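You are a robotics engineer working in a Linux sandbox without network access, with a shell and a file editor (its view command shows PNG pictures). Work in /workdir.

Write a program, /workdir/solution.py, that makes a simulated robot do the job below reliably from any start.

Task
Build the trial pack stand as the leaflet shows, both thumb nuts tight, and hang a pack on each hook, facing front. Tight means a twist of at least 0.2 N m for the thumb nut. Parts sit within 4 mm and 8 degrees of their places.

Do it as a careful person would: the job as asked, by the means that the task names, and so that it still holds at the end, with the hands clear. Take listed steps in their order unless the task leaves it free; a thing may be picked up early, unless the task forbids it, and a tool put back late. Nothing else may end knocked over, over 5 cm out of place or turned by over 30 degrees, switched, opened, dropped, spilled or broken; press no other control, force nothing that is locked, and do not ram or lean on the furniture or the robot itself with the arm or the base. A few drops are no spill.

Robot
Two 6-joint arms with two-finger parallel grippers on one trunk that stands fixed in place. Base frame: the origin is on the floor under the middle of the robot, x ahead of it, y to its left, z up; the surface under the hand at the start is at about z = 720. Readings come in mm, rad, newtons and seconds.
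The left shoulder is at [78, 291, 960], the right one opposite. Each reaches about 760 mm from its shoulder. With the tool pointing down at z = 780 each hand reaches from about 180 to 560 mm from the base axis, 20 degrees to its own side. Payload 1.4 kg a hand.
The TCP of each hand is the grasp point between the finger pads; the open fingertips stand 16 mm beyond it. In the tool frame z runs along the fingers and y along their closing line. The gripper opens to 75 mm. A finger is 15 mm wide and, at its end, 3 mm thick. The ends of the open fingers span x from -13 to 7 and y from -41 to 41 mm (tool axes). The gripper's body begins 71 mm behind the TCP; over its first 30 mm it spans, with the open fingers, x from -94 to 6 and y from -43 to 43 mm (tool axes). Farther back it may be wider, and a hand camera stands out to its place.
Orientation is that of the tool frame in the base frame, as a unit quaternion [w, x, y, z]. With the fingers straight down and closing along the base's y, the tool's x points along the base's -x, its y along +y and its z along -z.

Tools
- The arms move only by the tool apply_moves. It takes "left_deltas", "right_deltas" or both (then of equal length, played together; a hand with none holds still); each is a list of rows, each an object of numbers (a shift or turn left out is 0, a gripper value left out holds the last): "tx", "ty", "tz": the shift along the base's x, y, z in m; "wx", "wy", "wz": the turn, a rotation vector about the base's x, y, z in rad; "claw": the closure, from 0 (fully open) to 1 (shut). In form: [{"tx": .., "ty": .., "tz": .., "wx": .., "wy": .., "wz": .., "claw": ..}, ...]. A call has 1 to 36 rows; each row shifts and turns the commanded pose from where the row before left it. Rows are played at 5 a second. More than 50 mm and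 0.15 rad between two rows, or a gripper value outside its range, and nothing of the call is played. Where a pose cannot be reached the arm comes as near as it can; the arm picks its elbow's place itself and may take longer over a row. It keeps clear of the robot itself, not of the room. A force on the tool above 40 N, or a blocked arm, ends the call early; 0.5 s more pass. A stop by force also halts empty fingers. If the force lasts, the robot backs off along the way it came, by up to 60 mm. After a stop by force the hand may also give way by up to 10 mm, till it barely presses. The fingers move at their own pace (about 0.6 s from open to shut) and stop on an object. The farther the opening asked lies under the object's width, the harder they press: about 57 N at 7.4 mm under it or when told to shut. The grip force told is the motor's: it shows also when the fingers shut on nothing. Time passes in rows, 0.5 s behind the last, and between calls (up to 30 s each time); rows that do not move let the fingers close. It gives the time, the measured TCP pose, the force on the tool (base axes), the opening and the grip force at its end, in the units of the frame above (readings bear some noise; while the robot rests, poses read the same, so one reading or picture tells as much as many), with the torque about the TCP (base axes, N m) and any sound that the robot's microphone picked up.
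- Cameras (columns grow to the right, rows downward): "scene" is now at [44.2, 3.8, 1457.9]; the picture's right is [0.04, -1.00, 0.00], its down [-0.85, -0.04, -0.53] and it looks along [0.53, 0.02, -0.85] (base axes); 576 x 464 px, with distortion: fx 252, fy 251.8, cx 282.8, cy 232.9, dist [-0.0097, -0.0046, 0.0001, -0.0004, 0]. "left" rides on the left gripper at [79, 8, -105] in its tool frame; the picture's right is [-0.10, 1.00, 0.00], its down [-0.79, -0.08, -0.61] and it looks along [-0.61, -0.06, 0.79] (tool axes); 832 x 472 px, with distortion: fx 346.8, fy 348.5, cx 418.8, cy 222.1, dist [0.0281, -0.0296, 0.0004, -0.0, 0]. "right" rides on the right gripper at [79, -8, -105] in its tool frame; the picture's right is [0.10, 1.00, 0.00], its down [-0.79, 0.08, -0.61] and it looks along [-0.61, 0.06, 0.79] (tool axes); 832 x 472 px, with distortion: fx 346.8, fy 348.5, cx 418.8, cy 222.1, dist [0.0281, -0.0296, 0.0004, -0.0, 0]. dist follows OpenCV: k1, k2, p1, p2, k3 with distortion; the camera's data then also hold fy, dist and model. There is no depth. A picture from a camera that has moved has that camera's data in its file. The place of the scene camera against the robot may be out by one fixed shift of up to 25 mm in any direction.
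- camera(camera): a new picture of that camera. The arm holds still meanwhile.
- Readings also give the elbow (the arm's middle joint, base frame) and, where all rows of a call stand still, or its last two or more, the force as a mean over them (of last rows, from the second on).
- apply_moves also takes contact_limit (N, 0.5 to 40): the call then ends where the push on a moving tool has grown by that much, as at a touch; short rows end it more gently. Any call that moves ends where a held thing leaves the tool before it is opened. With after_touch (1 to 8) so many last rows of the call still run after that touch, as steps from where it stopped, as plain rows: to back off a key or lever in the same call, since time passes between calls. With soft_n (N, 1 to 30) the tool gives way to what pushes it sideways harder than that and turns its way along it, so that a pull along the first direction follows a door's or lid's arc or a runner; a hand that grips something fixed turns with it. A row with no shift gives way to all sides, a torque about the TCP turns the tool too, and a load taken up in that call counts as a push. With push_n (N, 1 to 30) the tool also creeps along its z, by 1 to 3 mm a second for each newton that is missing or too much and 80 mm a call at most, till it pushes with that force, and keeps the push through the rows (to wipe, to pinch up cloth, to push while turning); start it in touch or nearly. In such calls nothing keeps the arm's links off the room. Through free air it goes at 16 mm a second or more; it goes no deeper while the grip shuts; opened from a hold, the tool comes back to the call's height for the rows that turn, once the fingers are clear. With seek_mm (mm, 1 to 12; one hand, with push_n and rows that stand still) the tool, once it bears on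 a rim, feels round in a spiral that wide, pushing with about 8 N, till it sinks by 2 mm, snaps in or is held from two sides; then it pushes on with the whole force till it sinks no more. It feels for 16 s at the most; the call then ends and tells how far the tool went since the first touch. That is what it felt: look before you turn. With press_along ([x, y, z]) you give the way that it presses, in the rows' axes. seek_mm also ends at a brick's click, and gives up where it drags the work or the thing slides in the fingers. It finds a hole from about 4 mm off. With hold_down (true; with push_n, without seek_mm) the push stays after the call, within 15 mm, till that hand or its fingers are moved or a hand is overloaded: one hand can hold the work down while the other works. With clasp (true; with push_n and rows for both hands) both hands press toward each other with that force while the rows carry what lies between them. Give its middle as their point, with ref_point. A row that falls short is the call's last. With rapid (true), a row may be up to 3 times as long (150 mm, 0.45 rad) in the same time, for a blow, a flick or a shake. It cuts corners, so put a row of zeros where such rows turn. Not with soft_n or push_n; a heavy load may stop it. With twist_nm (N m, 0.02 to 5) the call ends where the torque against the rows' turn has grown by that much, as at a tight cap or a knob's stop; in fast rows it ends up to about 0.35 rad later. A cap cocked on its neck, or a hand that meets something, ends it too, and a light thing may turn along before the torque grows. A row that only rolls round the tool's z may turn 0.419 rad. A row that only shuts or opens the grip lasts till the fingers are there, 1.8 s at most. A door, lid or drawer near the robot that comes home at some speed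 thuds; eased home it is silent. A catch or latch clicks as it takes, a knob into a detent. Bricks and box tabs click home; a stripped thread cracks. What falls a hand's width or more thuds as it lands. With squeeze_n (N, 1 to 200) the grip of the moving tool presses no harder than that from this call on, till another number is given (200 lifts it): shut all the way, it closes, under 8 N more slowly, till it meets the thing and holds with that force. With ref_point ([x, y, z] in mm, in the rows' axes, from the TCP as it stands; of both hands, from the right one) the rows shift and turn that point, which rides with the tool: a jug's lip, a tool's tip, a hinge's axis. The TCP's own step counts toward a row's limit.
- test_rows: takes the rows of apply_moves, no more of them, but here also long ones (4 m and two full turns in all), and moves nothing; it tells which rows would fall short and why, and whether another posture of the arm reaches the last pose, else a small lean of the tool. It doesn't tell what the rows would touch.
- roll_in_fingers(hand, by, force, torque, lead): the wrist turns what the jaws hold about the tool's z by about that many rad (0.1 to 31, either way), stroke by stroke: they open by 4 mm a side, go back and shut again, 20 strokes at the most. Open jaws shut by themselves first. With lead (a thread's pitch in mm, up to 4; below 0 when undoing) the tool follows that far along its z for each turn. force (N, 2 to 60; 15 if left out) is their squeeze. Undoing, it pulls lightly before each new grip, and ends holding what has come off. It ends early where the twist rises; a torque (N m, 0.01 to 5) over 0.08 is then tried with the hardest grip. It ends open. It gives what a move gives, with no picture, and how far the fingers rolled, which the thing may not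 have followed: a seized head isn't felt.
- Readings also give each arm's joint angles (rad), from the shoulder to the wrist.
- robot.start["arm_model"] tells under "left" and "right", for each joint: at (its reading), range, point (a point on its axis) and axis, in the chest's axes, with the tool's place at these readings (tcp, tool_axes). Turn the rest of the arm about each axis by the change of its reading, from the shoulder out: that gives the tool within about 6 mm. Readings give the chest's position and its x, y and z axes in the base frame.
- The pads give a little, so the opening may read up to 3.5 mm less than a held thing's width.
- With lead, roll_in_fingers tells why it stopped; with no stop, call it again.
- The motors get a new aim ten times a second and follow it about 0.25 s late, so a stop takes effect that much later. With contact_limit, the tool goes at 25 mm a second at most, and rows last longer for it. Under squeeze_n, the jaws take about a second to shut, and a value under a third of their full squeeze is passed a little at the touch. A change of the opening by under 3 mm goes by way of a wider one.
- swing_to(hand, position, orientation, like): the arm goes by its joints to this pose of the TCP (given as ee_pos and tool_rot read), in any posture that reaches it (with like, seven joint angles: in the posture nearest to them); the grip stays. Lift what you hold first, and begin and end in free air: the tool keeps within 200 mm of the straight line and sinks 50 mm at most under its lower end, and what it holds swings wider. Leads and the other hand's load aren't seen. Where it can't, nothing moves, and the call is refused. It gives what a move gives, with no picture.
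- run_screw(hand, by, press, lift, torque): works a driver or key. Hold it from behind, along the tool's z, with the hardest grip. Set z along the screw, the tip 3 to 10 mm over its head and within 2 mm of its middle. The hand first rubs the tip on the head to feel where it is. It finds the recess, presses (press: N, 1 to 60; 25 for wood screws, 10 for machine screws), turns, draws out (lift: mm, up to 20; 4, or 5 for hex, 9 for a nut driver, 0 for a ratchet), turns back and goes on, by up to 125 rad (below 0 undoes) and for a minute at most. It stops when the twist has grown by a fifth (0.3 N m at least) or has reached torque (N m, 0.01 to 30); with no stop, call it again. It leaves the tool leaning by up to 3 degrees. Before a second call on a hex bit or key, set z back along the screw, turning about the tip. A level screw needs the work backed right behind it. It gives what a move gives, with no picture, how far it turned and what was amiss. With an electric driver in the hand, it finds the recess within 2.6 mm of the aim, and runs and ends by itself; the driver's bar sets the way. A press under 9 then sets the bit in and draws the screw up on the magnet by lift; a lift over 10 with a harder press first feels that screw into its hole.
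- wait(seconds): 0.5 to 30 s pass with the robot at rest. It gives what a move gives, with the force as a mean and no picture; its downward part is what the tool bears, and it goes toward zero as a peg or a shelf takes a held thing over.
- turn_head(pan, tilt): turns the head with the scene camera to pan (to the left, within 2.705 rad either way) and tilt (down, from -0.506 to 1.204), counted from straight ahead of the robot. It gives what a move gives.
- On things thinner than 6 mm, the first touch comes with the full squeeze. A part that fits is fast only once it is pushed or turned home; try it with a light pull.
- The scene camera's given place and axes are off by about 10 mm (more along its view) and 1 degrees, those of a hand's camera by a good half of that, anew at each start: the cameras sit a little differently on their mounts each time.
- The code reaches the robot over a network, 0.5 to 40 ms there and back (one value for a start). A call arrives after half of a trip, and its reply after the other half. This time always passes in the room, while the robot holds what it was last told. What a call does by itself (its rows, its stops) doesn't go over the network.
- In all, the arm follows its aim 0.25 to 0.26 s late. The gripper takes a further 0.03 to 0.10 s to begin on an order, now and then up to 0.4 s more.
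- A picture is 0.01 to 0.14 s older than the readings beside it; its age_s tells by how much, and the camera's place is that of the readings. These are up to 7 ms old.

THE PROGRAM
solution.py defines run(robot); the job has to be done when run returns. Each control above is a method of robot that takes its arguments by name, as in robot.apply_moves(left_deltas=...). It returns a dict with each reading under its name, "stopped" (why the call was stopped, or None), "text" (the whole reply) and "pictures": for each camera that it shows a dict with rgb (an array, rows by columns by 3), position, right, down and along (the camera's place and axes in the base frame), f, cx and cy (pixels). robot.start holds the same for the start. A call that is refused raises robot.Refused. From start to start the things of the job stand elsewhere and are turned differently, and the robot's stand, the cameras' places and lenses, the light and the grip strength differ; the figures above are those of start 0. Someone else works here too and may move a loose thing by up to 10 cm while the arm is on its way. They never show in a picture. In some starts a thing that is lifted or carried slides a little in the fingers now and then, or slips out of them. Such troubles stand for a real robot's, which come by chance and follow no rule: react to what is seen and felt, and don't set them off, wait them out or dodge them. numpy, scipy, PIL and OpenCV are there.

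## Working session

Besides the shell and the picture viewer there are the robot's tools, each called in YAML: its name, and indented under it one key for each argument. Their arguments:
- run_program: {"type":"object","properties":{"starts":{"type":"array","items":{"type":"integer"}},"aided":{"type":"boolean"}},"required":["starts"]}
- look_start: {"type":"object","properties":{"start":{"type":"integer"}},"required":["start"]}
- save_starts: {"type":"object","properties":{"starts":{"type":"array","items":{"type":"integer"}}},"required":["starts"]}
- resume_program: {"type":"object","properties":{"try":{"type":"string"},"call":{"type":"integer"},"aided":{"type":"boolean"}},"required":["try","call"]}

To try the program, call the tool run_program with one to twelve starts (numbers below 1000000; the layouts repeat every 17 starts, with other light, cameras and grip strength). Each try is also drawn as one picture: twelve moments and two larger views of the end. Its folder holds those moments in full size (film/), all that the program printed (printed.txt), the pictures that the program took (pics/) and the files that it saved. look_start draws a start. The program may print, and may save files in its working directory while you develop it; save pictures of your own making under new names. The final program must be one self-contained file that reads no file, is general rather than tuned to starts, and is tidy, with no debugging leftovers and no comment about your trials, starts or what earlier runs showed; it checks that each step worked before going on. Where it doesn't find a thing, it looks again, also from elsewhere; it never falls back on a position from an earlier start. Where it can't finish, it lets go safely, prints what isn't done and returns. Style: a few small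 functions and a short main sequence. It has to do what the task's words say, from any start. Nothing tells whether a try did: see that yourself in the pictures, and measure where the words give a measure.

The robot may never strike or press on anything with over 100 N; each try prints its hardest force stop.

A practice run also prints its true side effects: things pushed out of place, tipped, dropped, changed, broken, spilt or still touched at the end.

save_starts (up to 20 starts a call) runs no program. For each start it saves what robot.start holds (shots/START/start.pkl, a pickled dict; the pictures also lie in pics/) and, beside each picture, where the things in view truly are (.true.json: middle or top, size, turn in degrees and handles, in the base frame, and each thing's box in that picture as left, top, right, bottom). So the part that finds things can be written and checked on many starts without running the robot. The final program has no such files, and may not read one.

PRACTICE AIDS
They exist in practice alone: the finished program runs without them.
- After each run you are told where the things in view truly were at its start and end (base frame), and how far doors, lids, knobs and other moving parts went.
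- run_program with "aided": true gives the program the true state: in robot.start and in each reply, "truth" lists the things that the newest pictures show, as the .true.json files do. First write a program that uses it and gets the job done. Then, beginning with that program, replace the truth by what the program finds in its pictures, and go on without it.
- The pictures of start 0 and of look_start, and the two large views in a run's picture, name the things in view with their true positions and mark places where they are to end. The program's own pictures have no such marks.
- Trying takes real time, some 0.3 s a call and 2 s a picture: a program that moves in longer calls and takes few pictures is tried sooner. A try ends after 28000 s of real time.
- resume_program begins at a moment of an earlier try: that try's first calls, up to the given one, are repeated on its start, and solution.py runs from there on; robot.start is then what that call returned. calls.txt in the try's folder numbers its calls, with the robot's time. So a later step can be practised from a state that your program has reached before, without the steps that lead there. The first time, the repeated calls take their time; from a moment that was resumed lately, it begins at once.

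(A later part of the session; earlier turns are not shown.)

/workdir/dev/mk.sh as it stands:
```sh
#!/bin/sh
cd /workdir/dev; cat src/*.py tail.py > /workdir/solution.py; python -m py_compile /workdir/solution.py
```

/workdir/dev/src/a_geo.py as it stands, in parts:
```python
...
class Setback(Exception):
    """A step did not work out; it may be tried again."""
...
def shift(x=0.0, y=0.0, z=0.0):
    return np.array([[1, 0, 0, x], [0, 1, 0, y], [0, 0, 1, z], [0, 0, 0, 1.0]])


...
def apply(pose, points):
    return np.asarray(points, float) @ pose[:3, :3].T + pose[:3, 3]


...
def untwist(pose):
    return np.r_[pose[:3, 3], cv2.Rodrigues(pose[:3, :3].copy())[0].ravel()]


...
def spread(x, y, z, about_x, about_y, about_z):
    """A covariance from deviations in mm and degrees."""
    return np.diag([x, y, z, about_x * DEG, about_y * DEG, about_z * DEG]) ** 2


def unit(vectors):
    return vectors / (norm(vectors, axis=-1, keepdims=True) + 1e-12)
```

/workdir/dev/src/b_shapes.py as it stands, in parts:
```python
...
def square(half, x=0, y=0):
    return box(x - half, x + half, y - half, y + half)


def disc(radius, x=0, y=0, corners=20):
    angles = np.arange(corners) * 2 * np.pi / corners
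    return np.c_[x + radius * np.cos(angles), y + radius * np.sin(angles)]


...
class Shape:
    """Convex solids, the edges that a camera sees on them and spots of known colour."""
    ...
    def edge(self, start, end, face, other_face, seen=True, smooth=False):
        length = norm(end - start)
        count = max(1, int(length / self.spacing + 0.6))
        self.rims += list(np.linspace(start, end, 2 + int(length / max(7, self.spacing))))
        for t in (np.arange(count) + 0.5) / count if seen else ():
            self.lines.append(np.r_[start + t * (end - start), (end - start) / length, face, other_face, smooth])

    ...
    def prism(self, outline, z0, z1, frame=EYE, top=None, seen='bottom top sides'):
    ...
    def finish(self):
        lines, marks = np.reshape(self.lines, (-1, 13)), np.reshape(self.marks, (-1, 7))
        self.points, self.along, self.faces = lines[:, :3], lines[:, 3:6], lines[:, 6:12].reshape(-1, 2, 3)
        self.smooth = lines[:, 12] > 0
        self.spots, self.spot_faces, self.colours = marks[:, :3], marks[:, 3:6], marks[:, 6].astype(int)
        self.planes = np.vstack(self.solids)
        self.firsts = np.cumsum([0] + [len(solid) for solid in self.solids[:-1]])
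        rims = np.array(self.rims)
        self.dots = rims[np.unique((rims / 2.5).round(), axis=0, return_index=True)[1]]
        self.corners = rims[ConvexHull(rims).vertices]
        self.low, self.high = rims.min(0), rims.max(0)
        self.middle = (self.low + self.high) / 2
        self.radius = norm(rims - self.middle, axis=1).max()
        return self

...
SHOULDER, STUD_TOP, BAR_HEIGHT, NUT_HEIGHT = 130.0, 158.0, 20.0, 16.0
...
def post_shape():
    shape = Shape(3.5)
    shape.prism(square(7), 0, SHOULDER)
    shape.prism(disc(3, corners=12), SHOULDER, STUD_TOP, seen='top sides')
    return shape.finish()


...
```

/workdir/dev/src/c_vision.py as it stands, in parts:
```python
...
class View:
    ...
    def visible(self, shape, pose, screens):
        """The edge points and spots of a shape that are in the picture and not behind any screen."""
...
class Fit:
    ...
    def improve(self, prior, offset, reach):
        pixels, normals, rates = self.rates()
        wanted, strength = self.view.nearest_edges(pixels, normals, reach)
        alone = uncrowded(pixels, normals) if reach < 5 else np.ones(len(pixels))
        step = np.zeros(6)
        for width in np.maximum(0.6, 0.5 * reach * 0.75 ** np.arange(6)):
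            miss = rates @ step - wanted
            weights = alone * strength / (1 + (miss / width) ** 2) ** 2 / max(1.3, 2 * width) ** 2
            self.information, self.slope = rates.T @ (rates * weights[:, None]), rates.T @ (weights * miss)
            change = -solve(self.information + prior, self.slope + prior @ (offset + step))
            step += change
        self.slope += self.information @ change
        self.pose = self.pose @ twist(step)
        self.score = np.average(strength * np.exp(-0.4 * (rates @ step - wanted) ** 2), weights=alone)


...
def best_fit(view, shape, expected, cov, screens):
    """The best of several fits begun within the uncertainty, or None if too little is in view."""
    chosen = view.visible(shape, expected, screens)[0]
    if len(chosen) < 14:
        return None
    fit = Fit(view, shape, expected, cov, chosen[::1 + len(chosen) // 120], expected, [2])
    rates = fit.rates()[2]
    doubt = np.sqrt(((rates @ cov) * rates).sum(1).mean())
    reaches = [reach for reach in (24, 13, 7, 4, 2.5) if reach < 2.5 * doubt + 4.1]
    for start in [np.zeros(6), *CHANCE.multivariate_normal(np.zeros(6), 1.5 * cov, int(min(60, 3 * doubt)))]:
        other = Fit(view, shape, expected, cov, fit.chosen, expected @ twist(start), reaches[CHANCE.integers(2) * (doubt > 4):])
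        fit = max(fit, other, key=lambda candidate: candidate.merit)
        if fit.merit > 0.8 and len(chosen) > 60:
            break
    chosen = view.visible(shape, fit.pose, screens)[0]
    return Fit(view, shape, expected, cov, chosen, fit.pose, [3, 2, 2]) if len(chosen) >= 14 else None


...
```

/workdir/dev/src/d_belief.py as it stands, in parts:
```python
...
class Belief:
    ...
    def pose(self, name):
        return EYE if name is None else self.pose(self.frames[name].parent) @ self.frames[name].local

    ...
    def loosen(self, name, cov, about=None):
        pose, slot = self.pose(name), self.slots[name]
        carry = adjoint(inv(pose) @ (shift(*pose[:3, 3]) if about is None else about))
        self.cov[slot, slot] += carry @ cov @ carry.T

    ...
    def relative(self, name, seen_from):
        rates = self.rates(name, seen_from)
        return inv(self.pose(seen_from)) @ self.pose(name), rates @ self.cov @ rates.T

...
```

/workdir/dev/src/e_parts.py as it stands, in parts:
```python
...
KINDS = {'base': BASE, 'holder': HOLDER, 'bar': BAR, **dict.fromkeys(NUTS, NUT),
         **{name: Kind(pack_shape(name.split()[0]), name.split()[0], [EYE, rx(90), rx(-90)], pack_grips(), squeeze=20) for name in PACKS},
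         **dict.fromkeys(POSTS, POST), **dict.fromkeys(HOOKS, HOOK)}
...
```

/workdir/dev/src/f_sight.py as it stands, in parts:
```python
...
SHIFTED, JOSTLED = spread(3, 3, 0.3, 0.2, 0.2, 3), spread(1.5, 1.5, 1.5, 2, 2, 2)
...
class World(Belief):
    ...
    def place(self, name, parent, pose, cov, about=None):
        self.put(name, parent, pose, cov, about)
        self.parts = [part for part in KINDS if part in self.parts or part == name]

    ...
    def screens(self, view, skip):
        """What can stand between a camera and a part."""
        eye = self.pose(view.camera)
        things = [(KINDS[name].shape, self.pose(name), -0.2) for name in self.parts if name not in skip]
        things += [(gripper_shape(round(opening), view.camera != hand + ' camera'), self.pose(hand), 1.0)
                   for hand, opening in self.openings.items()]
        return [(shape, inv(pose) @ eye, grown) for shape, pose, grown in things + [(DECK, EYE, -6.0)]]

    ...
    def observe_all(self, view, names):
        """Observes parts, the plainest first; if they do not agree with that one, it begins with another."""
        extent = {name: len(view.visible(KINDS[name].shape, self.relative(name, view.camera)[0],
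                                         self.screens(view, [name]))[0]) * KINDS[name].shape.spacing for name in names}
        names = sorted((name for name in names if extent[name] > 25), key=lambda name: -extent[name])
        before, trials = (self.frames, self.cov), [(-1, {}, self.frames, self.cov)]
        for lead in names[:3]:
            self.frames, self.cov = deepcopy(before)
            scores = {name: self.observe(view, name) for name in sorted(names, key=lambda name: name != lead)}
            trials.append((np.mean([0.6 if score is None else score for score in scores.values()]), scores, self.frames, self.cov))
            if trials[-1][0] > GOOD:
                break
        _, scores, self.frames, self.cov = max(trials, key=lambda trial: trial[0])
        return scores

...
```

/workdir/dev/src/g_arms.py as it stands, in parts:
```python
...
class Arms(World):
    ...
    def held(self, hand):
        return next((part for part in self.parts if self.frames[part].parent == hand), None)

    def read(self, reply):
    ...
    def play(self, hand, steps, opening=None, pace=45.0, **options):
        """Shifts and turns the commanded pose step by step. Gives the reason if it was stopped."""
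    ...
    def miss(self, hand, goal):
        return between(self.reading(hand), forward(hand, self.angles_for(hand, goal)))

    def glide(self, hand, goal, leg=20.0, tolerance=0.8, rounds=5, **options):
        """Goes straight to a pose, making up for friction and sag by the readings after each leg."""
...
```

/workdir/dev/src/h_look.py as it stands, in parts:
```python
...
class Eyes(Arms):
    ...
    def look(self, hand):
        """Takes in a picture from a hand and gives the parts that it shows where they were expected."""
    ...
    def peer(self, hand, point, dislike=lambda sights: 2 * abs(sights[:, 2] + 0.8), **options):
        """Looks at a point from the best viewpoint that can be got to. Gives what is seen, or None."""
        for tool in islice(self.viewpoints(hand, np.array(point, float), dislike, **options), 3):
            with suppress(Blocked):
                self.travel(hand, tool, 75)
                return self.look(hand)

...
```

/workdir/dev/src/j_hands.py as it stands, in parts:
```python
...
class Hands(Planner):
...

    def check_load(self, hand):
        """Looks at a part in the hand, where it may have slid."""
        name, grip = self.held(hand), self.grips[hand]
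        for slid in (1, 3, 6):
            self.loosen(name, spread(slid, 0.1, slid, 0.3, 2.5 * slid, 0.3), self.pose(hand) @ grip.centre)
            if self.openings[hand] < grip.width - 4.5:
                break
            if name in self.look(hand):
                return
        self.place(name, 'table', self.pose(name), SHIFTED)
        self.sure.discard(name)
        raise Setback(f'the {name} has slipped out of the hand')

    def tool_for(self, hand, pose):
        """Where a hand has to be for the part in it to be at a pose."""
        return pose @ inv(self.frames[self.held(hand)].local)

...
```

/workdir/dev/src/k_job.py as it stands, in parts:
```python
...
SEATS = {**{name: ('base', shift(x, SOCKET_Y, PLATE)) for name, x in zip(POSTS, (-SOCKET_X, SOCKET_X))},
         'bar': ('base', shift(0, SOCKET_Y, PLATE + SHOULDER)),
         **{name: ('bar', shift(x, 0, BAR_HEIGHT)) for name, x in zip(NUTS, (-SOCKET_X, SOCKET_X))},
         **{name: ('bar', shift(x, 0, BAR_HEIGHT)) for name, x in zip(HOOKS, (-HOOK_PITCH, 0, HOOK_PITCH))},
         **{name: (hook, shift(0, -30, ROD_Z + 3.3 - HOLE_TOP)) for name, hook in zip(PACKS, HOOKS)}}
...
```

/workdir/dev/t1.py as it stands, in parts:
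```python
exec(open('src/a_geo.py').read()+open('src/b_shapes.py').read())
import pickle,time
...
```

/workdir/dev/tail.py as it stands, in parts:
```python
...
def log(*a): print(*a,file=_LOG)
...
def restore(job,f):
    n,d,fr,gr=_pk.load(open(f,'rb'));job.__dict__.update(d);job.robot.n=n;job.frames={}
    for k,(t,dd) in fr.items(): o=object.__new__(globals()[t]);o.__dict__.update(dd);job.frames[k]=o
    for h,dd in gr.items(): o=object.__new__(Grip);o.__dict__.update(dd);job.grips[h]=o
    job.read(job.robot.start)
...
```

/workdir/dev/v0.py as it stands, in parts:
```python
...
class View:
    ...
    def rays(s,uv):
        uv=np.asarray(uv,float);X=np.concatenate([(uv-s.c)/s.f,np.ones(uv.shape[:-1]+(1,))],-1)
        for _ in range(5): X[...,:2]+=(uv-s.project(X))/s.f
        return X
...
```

```bash
cd /workdir/runs/018_start2; python - <<'E'
import cv2,numpy as np
ims=[cv2.imread(f'ov_{n:04d}.jpg')[:,116:716] for n in (177,179,187,195)]
cv2.imwrite('/tmp/a.png',np.vstack([np.hstack(ims[:2]),np.hstack(ims[2:])]))
E
grep '#19[0-9] apply\|#18[0-9] apply' log.txt | cut -c1-140
```

```text
    #180 apply r n1 [-0.9  0.6  0.6 -0.6 -0.4  0.2]  [465.1, 164.8, 881.0] F [7.5, 6.3, -0.5] w 13.3 56.9 
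    #181 apply r n1 [-0.8 -0.8 -5.  -0.4 -0.  -0.3]  [462.9, 163.9, 875.1] F [6.7, 6.9, -1.6] w 13.3 56.9 
    #182 apply r n1 [ 1.4  0.  -1.6 -0.2 -0.4 -0.2]  [463.4, 164.2, 875.5] F [-9.2, -7.3, -1.2] w 13.3 56.9 
    #183 apply r n1 [ 0.9 -0.3 -4.6 -0.1 -0.3 -0.3]  [463.7, 164.3, 870.4] F [2.9, 1.8, 0.5] w 13.3 56.7 
    #184 apply r n1 [ 0.6 -0.4 -1.5  0.2 -0.2 -0.1]  [464.4, 163.7, 867.7] F [-8.2, -6.1, -0.7] w 13.3 56.8 
    #186 apply r n1 [ 0.1 -0.3 -0.1  0.2 -0.2  0.2]  [464.7, 163.2, 866.8] F [1.0, 0.9, -2.4] w 13.3 57.6 
    #188 apply r n1 [-0.  -0.2 -0.4  0.2 -0.1  0.3]  [464.7, 162.9, 863.3] F [6.0, 6.6, -1.8] w 13.3 57.0 
    #190 apply r n1 [-0.1 -0.1  1.  -0.  -0.   0.4]  [464.5, 162.9, 865.3] F [3.6, 4.9, -0.9] w 13.3 57.3 
    #192 apply r n1 [-0.  -0.1 -2.9  0.1  0.1  0.1]  [464.5, 162.7, 864.3] F [-6.9, -3.3, -1.0] w 13.3 56.6 
    #194 apply r n1 [-0.1 -0.1 -4.9  0.   0.  -0.1]  [464.1, 162.4, 860.6] F [1.6, 1.8, 0.9] w 13.3 57.3 
```

View /tmp/a.png

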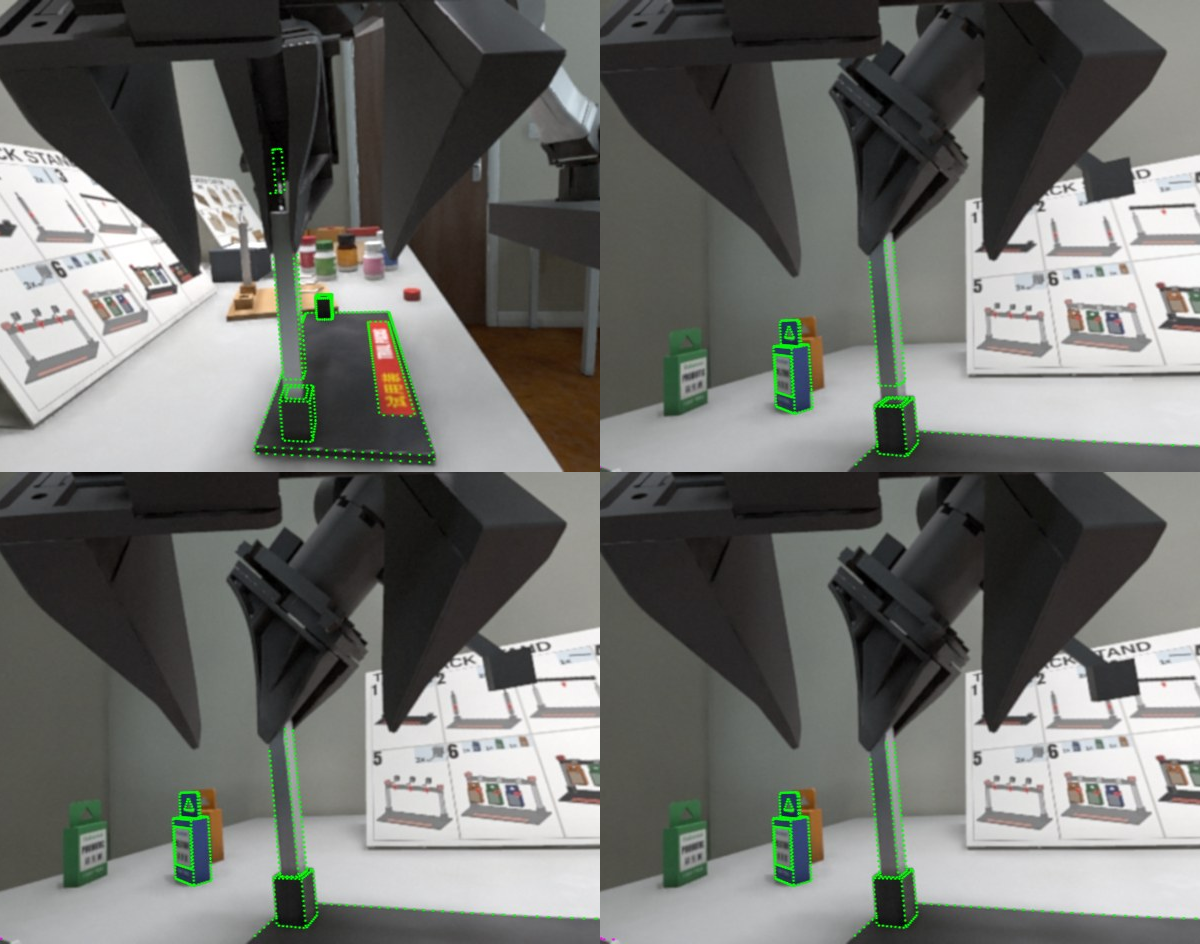

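```bash
cd /workdir/dev; python - <<'E'
p='src/c_vision.py';s=open(p).read()
s=s.replace("doubt = np.sqrt(((rates @ cov) * rates).sum(1).mean())","doubt = np.sqrt(np.percentile(((rates @ cov) * rates).sum(1), 95))")
s=s.replace("if fit.merit > 0.8 and len(chosen) > 60:","if fit.merit > 0.8 and len(chosen) > 60 and shape.radius > 100:")
open(p,'w').write(s)
p='src/j_hands.py';s=open(p).read()
a=s.index('    def check_load');b=s.index('    def tool_for')
s=s[:a]+'''    def allow_slide(self, hand, amount=1.0):
        """Allows for a part having sunk and turned between the pads."""
        name, pads = self.held(hand), self.pose(hand) @ self.grips[hand].centre
        down = np.r_[pads[2, :3] * [1, 0, 1], 0, 0, 0]
        self.loosen(name, amount ** 2 * (spread(1, 0.1, 1, 0.3, 3, 0.3) + 25 * np.outer(down, down)), pads)

    def check_load(self, hand):
        """Looks at a part in the hand."""
        name, grip = self.held(hand), self.grips[hand]
        for amount in (1, 2, 3):
            self.allow_slide(hand, amount)
            if self.openings[hand] < grip.width - 4.5:
                break
            if name in self.look(hand):
                return
        self.place(name, 'table', self.pose(name), SHIFTED)
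        self.sure.discard(name)
        raise Setback(f'the {name} has slipped out of the hand')

'''+s[b:]
open(p,'w').write(s)
E
cat > script.py <<'E'
restore(job,'/workdir/runs/018_start2/ck_0179.pkl')
name='left post';parent,seat=SEATS[name];hand='right';w='left'
goal=lambda z,x=0,y=0:job.tool_for(hand,job.pose(parent)@seat@shift(x,y,z))
rel=lambda:untwist(inv(job.pose(parent)@seat)@job.pose(name))*[1,1,1,57.3,57.3,57.3]
def show(tag): log('REL',tag,rel(),'sd',np.sqrt(np.diag(job.relative(name,parent)[1]))*[1,1,1,57.3,57.3,57.3],job.reply[hand+'_ft_force'])
job.play(hand,[[0,0,15,0,0,0]])
for i in range(2): job.allow_slide(hand);job.look(w);show('slide')
for z in (41,38,35,33):
    job.play(hand,[job.miss(hand,goal(z,1.5,1.5))]);show(f'{z} pre')
job.look(w);show('before')
job.play(hand,np.zeros((2,6)),push_n=12,seek_mm=4,press_along=[0,0,-1]);show('seek');log(job.reply['text'][:900])
job.allow_slide(hand);job.look(w);show('after')
job.play(hand,np.zeros((10,6)),push_n=25,press_along=[0,0,-1]);show('push');log(job.reply['text'][:300])
job.play(hand,[[0,0,1,0,0,0]]*12,contact_limit=8);show('pull');log(job.reply['text'][:300])
job.allow_slide(hand);job.look(w);show('after')
E
./mk.sh
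```

```text
(no output)
```

resume_program:
  try: "018_start2"
  call: 179

```text
start 2: the program ran to its end; ended at 288 s after 13 calls; force stops 0; side effects: hooks post is still touched; picture: runs/019_start2/film.png
truly, at the start (base frame, mm): stand base middle [598.0, 98.0, 739.0], turned -93.0 degrees; stand post middle [608.0, -122.0, 809.0], turned -75.0 degrees; stand post middle [629.0, -199.0, 809.0], turned -75.0 degrees; crossbar middle [412.0, 43.0, 731.0], turned -89.0 degrees; display hook middle [514.0, -135.0, 755.0], turned -75.0 degrees; vitamin d pack middle [614.0, 373.0, 767.0], turned -100.0 degrees; display hook middle [528.0, -185.0, 755.0], turned -75.0 degrees; probiotic pack middle [410.0, 213.0, 767.0], turned -5.0 degrees; display hook middle [542.0, -235.0, 755.0], turned -75.0 degrees; melatonin pack middle [477.0, 252.0, 767.0], turned 174.0 degrees; thumb nut middle [351.0, 219.0, 728.0], turned 6.0 degrees; thumb nut middle [351.0, 29.0, 728.0], turned 71.0 degrees; magnesium bottle middle [375.0, -425.0, 764.0], turned -80.0 degrees; biotin bottle middle [405.0, -340.0, 758.0], turned -105.0 degrees; turmeric bottle middle [465.0, -425.0, 763.0], turned -65.0 degrees; brown carton left bottom flap middle [395.0, -580.0, 728.0], turned to 0.0 degrees (shut 90.0, open 0.0)
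truly, at the end (base frame, mm): stand base middle [438.0, 34.0, 739.0], turned -87.0 degrees; stand post middle [461.0, 160.0, 807.0], turned 4.0 degrees; stand post middle [629.0, -199.0, 809.0], turned -75.0 degrees; crossbar middle [357.0, 377.0, 731.0], turned 88.0 degrees; display hook middle [514.0, -135.0, 755.0], turned -75.0 degrees; vitamin d pack middle [614.0, 373.0, 767.0], turned -100.0 degrees; display hook middle [528.0, -185.0, 755.0], turned -75.0 degrees; probiotic pack middle [512.0, 469.0, 767.0], turned 18.0 degrees; melatonin pack middle [541.0, 329.0, 767.0], turned -112.0 degrees; thumb nut middle [351.0, 219.0, 728.0], turned 6.0 degrees; thumb nut middle [346.0, -193.0, 728.0], turned 163.0 degrees; parts holder middle [560.0, -176.0, 742.0], turned -75.0 degrees; leaflet middle [793.0, -31.0, 853.0], turned -86.0 degrees
truly, parts that move: brown carton left bottom flap turns from 90 (shut) to 0 (open) degrees: 0 at the start, 0 to 0 on the way, 0 at the end
calls 192 time 45
```

```bash
cd /workdir/runs/019_start2; grep -v ' on table\| on holder' log.txt | cut -c1-420 | sed 's/  */ /g'
```

```text
 #180 apply r n1 [ 0. 0. 15. 0. 0. 0.] [466.0, 163.5, 891.8] F [0.3, 0.4, -4.8] w 13.3 57.3 
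 #181 left camera blup:74 barb:45 basb:77 lefp:66 holh:82
REL slide [-1.5 1.8 56.7 -0. 0.8 -0.3] sd [0.8 1. 1.6 0.4 0.5 0.8] [0.3, 0.4, -4.8]
 #182 left camera blup:74 barb:46 basb:78 lefp:67 holh:85
REL slide [-1.6 1.9 56.2 -0. 0.7 -0.3] sd [0.8 1.1 1.2 0.5 0.5 0.8] [0.3, 0.4, -4.8]
 #183 apply r n1 [ -0.2 -1.6 -15.2 -0.8 -0. 0.4] [466.1, 162.9, 882.1] F [-10.0, -8.3, -1.7] w 13.3 56.9 
REL 41 pre [ 0.1 1.4 46.6 -0.3 0.2 0.2] sd [0.8 1.2 1.3 0.5 0.5 0.8] [-10.0, -8.3, -1.7]
 #184 apply r n1 [-0.3 -1.1 -8.5 -0.1 -0.3 -0.2] [464.3, 162.9, 871.0] F [10.8, 8.5, -0.8] w 13.3 57.1 
REL 38 pre [-0.2 -0.6 35.6 -0.3 0.3 0.3] sd [0.9 1.2 1.3 0.5 0.5 0.8] [10.8, 8.5, -0.8]
 #185 apply r n1 [ 1.5 -1.1 -0.6 -0.3 -0.4 -0.3] [465.0, 162.0, 869.9] F [5.1, 5.0, -0.6] w 13.3 56.5 
REL 35 pre [ 0.7 0.3 34.6 -0.2 0.3 0.1] sd [0.9 1.2 1.3 0.5 0.5 0.8] [5.1, 5.0, -0.6]
 #186 apply r n1 [ 0.8 -0.2 -1.5 -0.3 -0.2 -0.1] [464.8, 162.5, 869.7] F [7.3, 7.7, -0.4] w 13.3 57.0 
REL 33 pre [ 0.7 0.5 34.3 -0. 0. 0.1] sd [0.9 1.2 1.3 0.5 0.5 0.8] [7.3, 7.7, -0.4]
 #187 left camera blup:75 barb:42 basb:77 lefp:72 holh:85
REL before [ 0.1 0.5 34.2 -0. 0. 0. ] sd [0.7 1.2 1. 0.5 0.4 0.7] [7.3, 7.7, -0.4]
 #188 apply r n2 [0. 0. 0. 0. 0. 0.] {'push_n': 12, 'seek_mm': 4, 'press_along': [0, 0, -1]} [465.0, 161.9, 845.5] F [-2.0, -1.0, 8.6] w 13.3 57.2 
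 {'left_mean force': [-0.27, 1.81, 0.82], 'right_mean force': [-1.65, -1.2, 8.87], "right joints allow a turn about the tool's z of": [2.793, -1.047], 'the right tool went since the first touch': [-0.1, 0.2, -0.5]}
REL seek [-7.3 0.1 11. -0. 4.6 1. ] sd [1. 1.4 1.2 0.5 0.5 0.7] [-2.0, -1.0, 8.6]
clock: 281.5
left_ee_pos: [343.5, 76.5, 852.3]
left_tool_rot: [0.485, -0.239, 0.835, 0.102]
left_ft_force: [-0.2, 0.9, -0.3]
left_mean force: [-0.27, 1.81, 0.82]
left_wrist_torque: [0.0, 0.04, -0.01]
left_width: 74.9
left_grasp_force: 0.1
left_joint angles: [1.007, 0.387, 0.0, 2.091, 0.531, 2.604, 1.489]
left_elbow: [124.0, 199.1, 1204.0]
right_ee_pos: [465.0, 161.9, 845.5]
right_tool_rot: [-0.324, 0.658, -0.598, -0.323]
right_ft_force: [-2.0, -1.0, 8.6]
right_mean force: [-1.65, -1.2, 8.87]
right_wrist_torque: [-0.08, 0.27, 0.14]
right_width: 13.3
right_grasp_force: 57.2
right_joint angles: [0.712, 1.028, 0.0, 1.033, 0.367, 0.876, -0.684]
right_elbow: [246.0, -139.0, 1095.9]
right joints allow a turn about the tool's z of: [2.793, -1.047]
the right tool went since the first touch: [-0.1, 0.2, -0.5]
chest position: [-0.3, -0.2, 959.9]
chest axes: [[1.0, 0.0, 0.0002], [0.0, 1.0, 0.0001], 
 #189 left camera blup:76 barb:44 basb:78 holh:88 lefp:76
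REL after [-0.9 0.4 10.7 0.1 0.8 1. ] sd [0.9 1.5 5.1 0.6 0.6 0.7] [-2.0, -1.0, 8.6]
 #190 apply r n10 [0. 0. 0. 0. 0. 0.] {'push_n': 25, 'press_along': [0, 0, -1]} [463.4, 168.1, 840.6] F [-6.4, -8.4, 24.6] w 13.3 57.2 
REL push [-12.5 -3.5 6.3 -1.3 3.9 2.3] sd [1. 1.5 5.1 0.6 0.6 0.7] [-6.4, -8.4, 24.6]
clock: 284.7
left_ee_pos: [343.5, 76.4, 852.3]
left_tool_rot: [0.485, -0.239, 0.835, 0.102]
left_ft_force: [-0.8, 0.8, 0.6]
left_mean force: [-0.2, 1.18, 0.53]
left_wrist_torque: [0.0, 0.05, 0.02]
left_width: 74.9
left_grasp_force: 0.1
left_joint angles: [1.007, 0.389, 0.0, 2.091, 0.531, 2.604, 1.48
 #191 apply r n12 [ 0. 0. 12. 0. 0. 0.] {'contact_limit': 8} [464.2, 167.6, 843.5] F [-4.8, -5.1, 11.7] w 13.3 57.6 
REL pull [-11.3 -2. 9.1 -0.9 3.5 2.1] sd [1. 1.5 5.1 0.6 0.6 0.7] [-4.8, -5.1, 11.7]
clock: 287.6
left_ee_pos: [343.5, 76.4, 852.3]
left_tool_rot: [0.485, -0.239, 0.835, 0.102]
left_ft_force: [0.1, 1.6, -0.1]
left_wrist_torque: [-0.01, 0.08, -0.02]
left_width: 74.9
left_grasp_force: 0.1
left_joint angles: [1.007, 0.389, 0.0, 2.091, 0.531, 2.604, 1.489]
left_elbow: [124.0, 199.1, 120
 #192 left camera blup:75 barb:47 basb:77 holh:86 lefp:70
REL after [ 0.7 -1.3 6.7 -0.7 -2.4 2.1] sd [1. 1.6 7.1 0.7 0.7 0.7] [-4.8, -5.1, 11.7]
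 left post on right [458.8 158.8 811. ] -84.7 tilt 2.6 True
```

```bash
cd /workdir/runs/019_start2; ls pics | head -8; python - <<'E'
import cv2,numpy as np
ims=[cv2.resize(cv2.imread(f'ov_{n:04d}.jpg')[120:472,330:490],None,fx=2,fy=2,interpolation=cv2.INTER_CUBIC) for n in (181,187,189,192)]
cv2.imwrite('/tmp/a.png',np.hstack(ims))
E
```

```text
212_left.json
212_left.png
214_left.json
214_left.png
215_left.json
215_left.png
221_left.json
221_left.png
```

View /tmp/a.png

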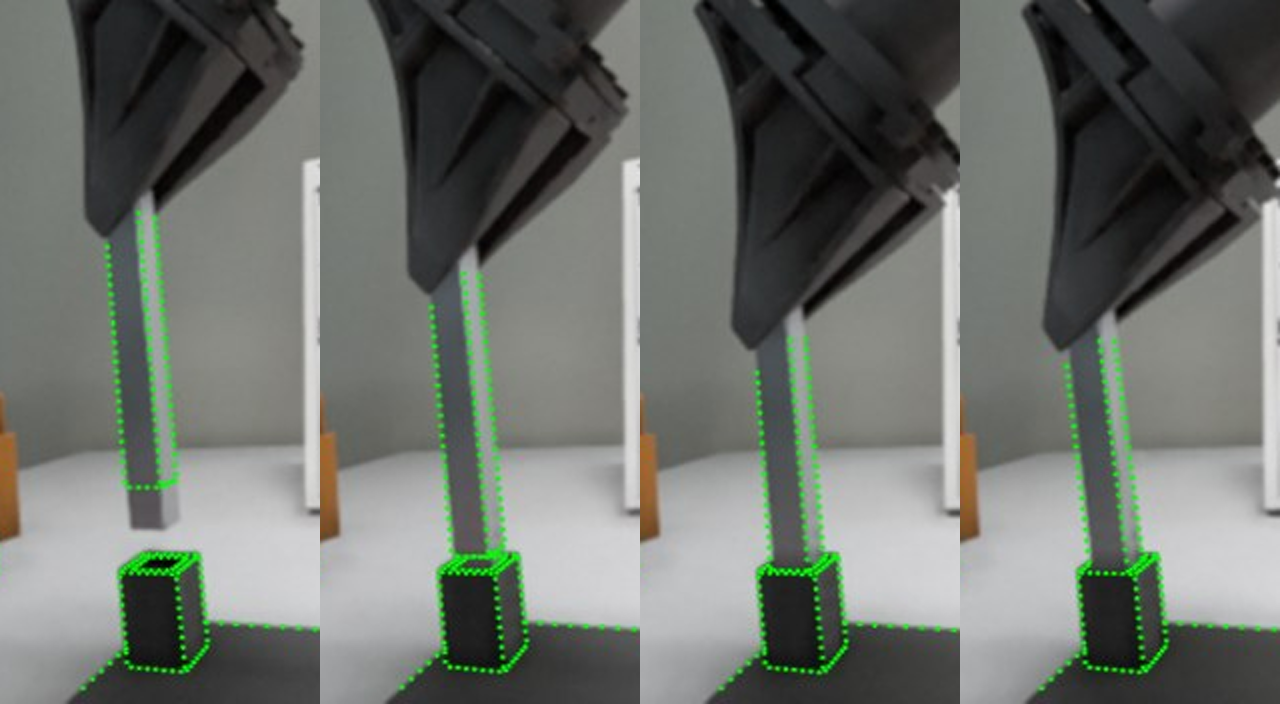

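```bash
cd /workdir/dev; python - <<'E'
p='src/c_vision.py';s=open(p).read()
s=s.replace("weights = alone * strength / (1","weights = alone * np.maximum(0, strength - 0.15) / (1")
open(p,'w').write(s)
p='src/b_shapes.py';s=open(p).read()
s=s.replace('''    shape = Shape(3.5)
    shape.prism(square(7), 0, SHOULDER)
    shape.prism(disc(3, corners=12), SHOULDER, STUD_TOP, seen='top sides')
''','''    shape = Shape(5)
    shape.prism(square(7), 0, SHOULDER, seen='sides')
    shape.prism(disc(3, corners=12), SHOULDER, STUD_TOP, seen='top sides')
    shape.spacing = 1.5
    shape.prism(square(7), 0, SHOULDER, seen='bottom top')
''')
open(p,'w').write(s)
p='src/j_hands.py';s=open(p).read()
s=s.replace("25 * np.outer(down, down)","50 * np.outer(down, down)")
open(p,'w').write(s)
p='src/f_sight.py';s=open(p).read()
s=s.replace('''        extent = {name: len(view.visible(KINDS[name].shape, self.relative(name, view.camera)[0],
                                         self.screens(view, [name]))[0]) * KINDS[name].shape.spacing for name in names}
''','''        extent = {name: KINDS[name].shape.lengths[view.visible(KINDS[name].shape, self.relative(name, view.camera)[0],
                                                               self.screens(view, [name]))[0]].sum() for name in names}
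''')
open(p,'w').write(s)
p='src/b_shapes.py';s=open(p).read()
s=s.replace("(end - start) / length, face, other_face, smooth])","(end - start) / length, face, other_face, smooth, length / count])")
s=s.replace("np.reshape(self.lines, (-1, 13))","np.reshape(self.lines, (-1, 14))")
s=s.replace("self.smooth = lines[:, 12] > 0","self.smooth, self.lengths = lines[:, 12] > 0, lines[:, 13]")
open(p,'w').write(s)
E
grep -n "spacing" src/*.py | grep -v b_shapes
cat > script.py <<'E'
restore(job,'/workdir/runs/018_start2/ck_0179.pkl')
name='left post';parent,seat=SEATS[name];hand='right';w='left'
goal=lambda z,x=0,y=0:job.tool_for(hand,job.pose(parent)@seat@shift(x,y,z))
rel=lambda:untwist(inv(job.pose(parent)@seat)@job.pose(name))*[1,1,1,57.3,57.3,57.3]
def show(tag): log('REL',tag,rel(),'sd',np.sqrt(np.diag(job.relative(name,parent)[1]))*[1,1,1,57.3,57.3,57.3],job.reply[hand+'_ft_force'])
job.play(hand,[[0,0,15,0,0,0]])
for i in range(2): job.allow_slide(hand);job.look(w);show('slide')
for x,y in ((1.5,1.5),(-2,0.5),(0.5,-2.5),(-1.2,-1.2)):
    job.glide(hand,goal(41,x,y),rounds=1)
    job.allow_slide(hand,.5);job.look(w)
    for z in (38,35,33): job.play(hand,[job.miss(hand,goal(z,x,y))])
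    job.look(w);show(f'before {x} {y}')
    t=job.reply['clock']
    job.play(hand,np.zeros((2,6)),push_n=6,seek_mm=4,press_along=[0,0,-1]);show(f"seek {job.reply['clock']-t:.1f}s")
    job.allow_slide(hand,.4);job.look(w);show('after')
    job.glide(hand,shift(0,0,41-rel()[2])@job.pose(hand),leg=10,rounds=0)
E
./mk.sh
```

```text
(no output)
```

resume_program:
  try: "018_start2"
  call: 179

```text
start 2: the program ran to its end; ended at 358 s after 56 calls; force stops 0; side effects: hooks post is still touched; picture: runs/020_start2/film.png
truly, at the start (base frame, mm): stand base middle [598.0, 98.0, 739.0], turned -93.0 degrees; stand post middle [608.0, -122.0, 809.0], turned -75.0 degrees; stand post middle [629.0, -199.0, 809.0], turned -75.0 degrees; crossbar middle [412.0, 43.0, 731.0], turned -89.0 degrees; display hook middle [514.0, -135.0, 755.0], turned -75.0 degrees; vitamin d pack middle [614.0, 373.0, 767.0], turned -100.0 degrees; display hook middle [528.0, -185.0, 755.0], turned -75.0 degrees; probiotic pack middle [410.0, 213.0, 767.0], turned -5.0 degrees; display hook middle [542.0, -235.0, 755.0], turned -75.0 degrees; melatonin pack middle [477.0, 252.0, 767.0], turned 174.0 degrees; thumb nut middle [351.0, 219.0, 728.0], turned 6.0 degrees; thumb nut middle [351.0, 29.0, 728.0], turned 71.0 degrees; magnesium bottle middle [375.0, -425.0, 764.0], turned -80.0 degrees; biotin bottle middle [405.0, -340.0, 758.0], turned -105.0 degrees; turmeric bottle middle [465.0, -425.0, 763.0], turned -65.0 degrees; brown carton left bottom flap middle [395.0, -580.0, 728.0], turned to 0.0 degrees (shut 90.0, open 0.0)
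truly, at the end (base frame, mm): stand base middle [434.0, 30.0, 739.0], turned -85.0 degrees; stand post middle [451.0, 154.0, 846.0], turned 5.0 degrees; stand post middle [629.0, -199.0, 809.0], turned -75.0 degrees; crossbar middle [357.0, 377.0, 731.0], turned 88.0 degrees; display hook middle [514.0, -135.0, 755.0], turned -75.0 degrees; vitamin d pack middle [614.0, 373.0, 767.0], turned -100.0 degrees; display hook middle [528.0, -185.0, 755.0], turned -75.0 degrees; probiotic pack middle [512.0, 469.0, 767.0], turned 18.0 degrees; melatonin pack middle [541.0, 329.0, 767.0], turned -112.0 degrees; thumb nut middle [351.0, 219.0, 728.0], turned 6.0 degrees; thumb nut middle [346.0, -193.0, 728.0], turned 163.0 degrees; parts holder middle [560.0, -176.0, 742.0], turned -75.0 degrees; leaflet middle [793.0, -31.0, 853.0], turned -86.0 degrees
truly, parts that move: brown carton left bottom flap turns from 90 (shut) to 0 (open) degrees: 0 at the start, 0 to 0 on the way, 0 at the end
calls 235 time 103
```

```bash
cd /workdir/runs/020_start2; grep 'REL\|touch\|!!' log.txt | cut -c1-420 | sed "s/  */ /g; s/{'left_mean.*the right tool/tool/"
```

```text
REL slide [-1.5 1.5 42.8 -0.2 0.7 -0.2] sd [0.7 1. 0.6 0.4 0.5 0.8] [0.4, 0.9, -3.0]
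REL slide [-1.7 1.5 42.7 -0.2 0.7 -0.3] sd [0.8 1.2 0.6 0.5 0.5 0.8] [0.4, 0.9, -3.0]
REL before 1.5 1.5 [ 1.8 2. 31.9 0.2 0.1 -0. ] sd [0.7 1.3 0.6 0.5 0.4 0.7] [1.6, 1.9, -1.8]
 tool went since the first touch': [0.3, 0.0, -0.6]}
REL seek 19.9s [-8.5 0.2 -1.5 -0.2 5.3 1.1] sd [1.1 1.5 0.9 0.6 0.4 0.7] [4.5, 3.9, 8.8]
REL after [-8.5 0.2 -1.6 -0.2 5.3 1.1] sd [2.7 1.5 3. 0.6 1.3 0.7] [4.5, 3.9, 8.8]
REL before -2 0.5 [-2.4 -1.3 32.9 -0.8 -0.1 -0.5] sd [1.4 2.1 1.3 1.7 0.9 1.4] [11.0, 9.1, -1.3]
 tool went since the first touch': [0.1, 0.3, -0.4]}
REL seek 18.6s [-14.1 5.3 28.6 1.9 4.4 0.1] sd [1.6 2.2 1.4 1.7 0.9 1.4] [-4.1, -4.0, 5.4]
REL after [-7.5 6.3 26.7 2.2 0.3 0.3] sd [1.8 2.5 3. 2.3 1.2 1.6] [-4.1, -4.0, 5.4]
REL before 0.5 -2.5 [-0.3 -1.7 34.7 0.3 0.1 0.1] sd [1.1 2.3 0.8 1.8 0.9 1.1] [-7.1, -5.6, -1.1]
 tool went since the first touch': [-0.2, -0.3, -0.7]}
REL seek 20.5s [-11.7 0.8 -2. 1.2 5.3 1.1] sd [1.4 2.4 1.1 1.8 0.9 1.2] [5.4, 1.5, 8.1]
REL after [-11.7 0.8 -2.1 1.2 5.3 1. ] sd [2.9 2.4 3. 1.8 1.5 1.2] [5.4, 1.5, 8.1]
REL before -1.2 -1.2 [-0.9 -0.4 31.6 -0.2 -0.3 -0.4] sd [1.3 2.8 0.9 1.5 0.8 1.1] [1.3, 1.7, 1.5]
 tool went since the first touch': [1.1, 1.0, -27.6], 'stopped in row 2 (right hand)': 'it sank and bears again, or is held from two sides; the commanded pose is now the measured one'}
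REL seek 4.6s [-3.5 -1.5 1.3 -0.8 0.1 -0.1] sd [1.4 2.9 1. 1.5 0.8 1.1] [-1.5, -2.9, 0.8]
REL after [ 0.4 -0.9 1. -0.7 -1.4 -0.1] sd [1.4 2.7 3. 1.5 0.8 1. ] [-1.5, -2.9, 0.8]
```

```bash
cd /workdir/dev; cat > script.py <<'E'
restore(job,'/workdir/runs/018_start2/ck_0179.pkl')
name='left post';parent,seat=SEATS[name];hand='right';w='left'
goal=lambda z,x=0,y=0:job.tool_for(hand,job.pose(parent)@seat@shift(x,y,z))
rel=lambda:untwist(inv(job.pose(parent)@seat)@job.pose(name))*[1,1,1,57.3,57.3,57.3]
def show(tag): log('REL',tag,rel(),'sd',np.sqrt(np.diag(job.relative(name,parent)[1]))[:3],job.reply[hand+'_ft_force'])
job.play(hand,[[0,0,15,0,0,0]])
job.allow_slide(hand);job.look(w);show('slide')
point=apply(job.pose(parent)@seat,(0,0,50));sights=[unit((point-job.pose(w+' camera')[:3,3])*[1,1,0])]
job.peer(w,point,lambda rays:3*abs(rays[:,2]+.5)+sum(6*abs(rays@s) for s in sights),backs=(70,110,150),skip=[name,parent]);show('peer')
for x,y in ((0,0),(0,1),(0,-1),(0,1.7),(0,-1.7),(0,2.5),(1.2,0),(-1.2,0),(2,0),(-2,0),(1.2,1.2)):
    for z in (42,39,36.5,34.5,33,32): job.play(hand,[job.miss(hand,goal(z,x,y))*[.8,.8,1,.6,.6,.6]])
    job.look(w);show(f'before {x} {y}')
    for i in range(3): job.play(hand,[[0,0,-3.5,0,0,0]])
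    show('   down')
    job.play(hand,[[0,0,10,0,0,0]]*2)
E
./mk.sh
```

```text
(no output)
```

resume_program:
  try: "018_start2"
  call: 179

```text
start 2: the program ran to its end; ended at 355 s after 125 calls; force stops 0; side effects: hooks post is still touched; picture: runs/021_start2/film.png
truly, at the start (base frame, mm): stand base middle [598.0, 98.0, 739.0], turned -93.0 degrees; stand post middle [608.0, -122.0, 809.0], turned -75.0 degrees; stand post middle [629.0, -199.0, 809.0], turned -75.0 degrees; crossbar middle [412.0, 43.0, 731.0], turned -89.0 degrees; display hook middle [514.0, -135.0, 755.0], turned -75.0 degrees; vitamin d pack middle [614.0, 373.0, 767.0], turned -100.0 degrees; display hook middle [528.0, -185.0, 755.0], turned -75.0 degrees; probiotic pack middle [410.0, 213.0, 767.0], turned -5.0 degrees; display hook middle [542.0, -235.0, 755.0], turned -75.0 degrees; melatonin pack middle [477.0, 252.0, 767.0], turned 174.0 degrees; thumb nut middle [351.0, 219.0, 728.0], turned 6.0 degrees; thumb nut middle [351.0, 29.0, 728.0], turned 71.0 degrees; magnesium bottle middle [375.0, -425.0, 764.0], turned -80.0 degrees; biotin bottle middle [405.0, -340.0, 758.0], turned -105.0 degrees; turmeric bottle middle [465.0, -425.0, 763.0], turned -65.0 degrees; brown carton left bottom flap middle [395.0, -580.0, 728.0], turned to 0.0 degrees (shut 90.0, open 0.0)
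truly, at the end (base frame, mm): stand base middle [438.0, 34.0, 739.0], turned -87.0 degrees; stand post middle [461.0, 159.0, 847.0], turned 3.0 degrees; stand post middle [629.0, -199.0, 809.0], turned -75.0 degrees; crossbar middle [357.0, 377.0, 731.0], turned 88.0 degrees; display hook middle [514.0, -135.0, 755.0], turned -75.0 degrees; vitamin d pack middle [614.0, 373.0, 767.0], turned -100.0 degrees; display hook middle [528.0, -185.0, 755.0], turned -75.0 degrees; probiotic pack middle [512.0, 469.0, 767.0], turned 18.0 degrees; display hook middle [542.0, -235.0, 755.0], turned -75.0 degrees; melatonin pack middle [541.0, 329.0, 767.0], turned -112.0 degrees; thumb nut middle [351.0, 219.0, 728.0], turned 6.0 degrees; thumb nut middle [346.0, -193.0, 728.0], turned 163.0 degrees; parts holder middle [560.0, -176.0, 742.0], turned -75.0 degrees; leaflet middle [793.0, -31.0, 853.0], turned -86.0 degrees
truly, parts that move: brown carton left bottom flap turns from 90 (shut) to 0 (open) degrees: 0 at the start, 0 to 0 on the way, 0 at the end
calls 304 time 87
```

```bash
cd /workdir/runs/021_start2; grep 'REL\|touch\|!!' log.txt | cut -c1-420 | sed "s/  */ /g; s/{'left_mean.*the right tool/tool/"
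```

```text
REL slide [-1.5 1.5 42.8 -0.2 0.7 -0.2] sd [0.7 1. 0.6] [0.4, 0.9, -3.0]
REL peer [-2. 2.5 43.5 0.1 0.9 -0.3] sd [0.6 0.7 0.5] [1.6, 1.1, -2.2]
REL before 0 0 [-0.3 0.6 31. 0.2 0.1 0. ] sd [0.8 0.7 0.6] [0.7, 0.0, -3.5]
REL down [-0.7 -0.5 25.5 0. 0.2 0.2] sd [0.8 0.7 0.6] [2.4, 2.9, 0.9]
REL before 0 1 [ 0.1 0.8 29.9 0. 0.1 0. ] sd [0.9 0.7 0.6] [7.7, 6.1, 0.7]
REL down [-0.2 0.6 21.8 0. 0.2 0.1] sd [0.9 0.8 0.7] [-4.2, -2.6, -0.1]
REL before 0 -1 [ 0.2 0.2 31.5 0.4 0.1 0. ] sd [0.9 0.7 0.6] [8.4, 6.2, -1.0]
REL down [-1.8 -0.3 24.8 0.5 0.6 0.2] sd [1. 0.8 0.7] [-5.5, -5.3, -0.6]
REL before 0 1.7 [ 0. 1.3 29.6 -0. 0.1 0.2] sd [1.1 0.7 0.6] [5.1, 4.9, -0.6]
REL down [-1.3 -0.2 21.3 -0.1 0.3 0.3] sd [1.1 0.8 0.6] [-5.3, -3.7, 1.0]
REL before 0 -1.7 [ 1.1 -1. 31.8 0.2 -0.1 -0. ] sd [0.9 0.6 0.5] [2.3, 2.5, 0.8]
REL down [-1.1 -0.2 23.1 0.4 0.3 0. ] sd [0.9 0.7 0.6] [-9.9, -8.3, -0.4]
REL before 0 2.5 [ 0.4 1.2 31. -0.3 -0.2 0. ] sd [0.9 0.6 0.5] [-2.8, -2.3, -1.7]
REL down [-0. 0.8 23.7 -0.3 -0. 0.2] sd [0.9 0.7 0.6] [1.5, 0.3, 0.8]
REL before 1.2 0 [-0.2 0.8 29.7 0.3 0.3 0.1] sd [1. 0.7 0.6] [9.5, 7.5, -0.2]
REL down [-1.4 -0.2 23.3 0.3 0.4 0.3] sd [1. 0.7 0.6] [2.1, 0.6, 1.5]
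REL before -1.2 0 [-1.3 0.4 30.6 0. 0.1 -0. ] sd [1. 0.7 0.7] [1.5, 1.1, -3.1]
REL down [-1.2 0.1 24.8 0.1 0.3 -0.1] sd [1. 0.7 0.7] [3.5, 2.7, 0.9]
REL before 2 0 [ 1.8 -0.2 32.1 0.2 0.1 0. ] sd [0.9 0.6 0.6] [6.3, 6.2, -0.3]
REL down [-0.1 0.8 26.1 0.4 0.7 0.1] sd [0.9 0.7 0.6] [4.7, 4.6, 0.7]
REL before -2 0 [-1.1 0.6 33.2 -0.1 0.4 0. ] sd [1.2 1.2 1.1] [-2.4, -2.9, -0.1]
REL down [-4.2 -0.5 28.3 -0.4 1.1 0.1] sd [1.2 1.3 1.1] [7.5, 4.2, 7.2]
REL before 1.2 1.2 [ 1.4 1.5 32.7 -0.1 0.1 0.1] sd [1.1 0.8 0.7] [-4.0, -3.6, -2.0]
REL down [-0.8 0.8 25. -0.1 0.4 0.2] sd [1.1 0.8 0.7] [-6.8, -5.6, -1.0]
```

```bash
cd /workdir/runs; for d in 008_* 009_start1[0-2]; do echo $d $(stat -c %y $d/solution.py | cut -c12-19) $(stat -c %y $d/film.png | cut -c12-19) $(tail -n 1 $d/printed.txt | cut -c1-60); done; nproc; grep -c . 021_start2/calls.txt
```

```text
008_start0 06:42:35 00:00:00
008_start1 06:42:59 00:00:00
008_start2 06:42:35 00:00:00
008_start3 06:43:16 00:00:00
008_start4 06:42:35 00:00:00
008_start5 06:42:36 00:00:00
008_start6 06:42:59 00:00:00
008_start7 06:42:57 00:00:00
008_start8 06:42:58 00:00:00
009_start10 06:44:39 00:00:00
009_start11 06:44:40 00:00:00
009_start12 06:44:15 00:00:00
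2
304
```

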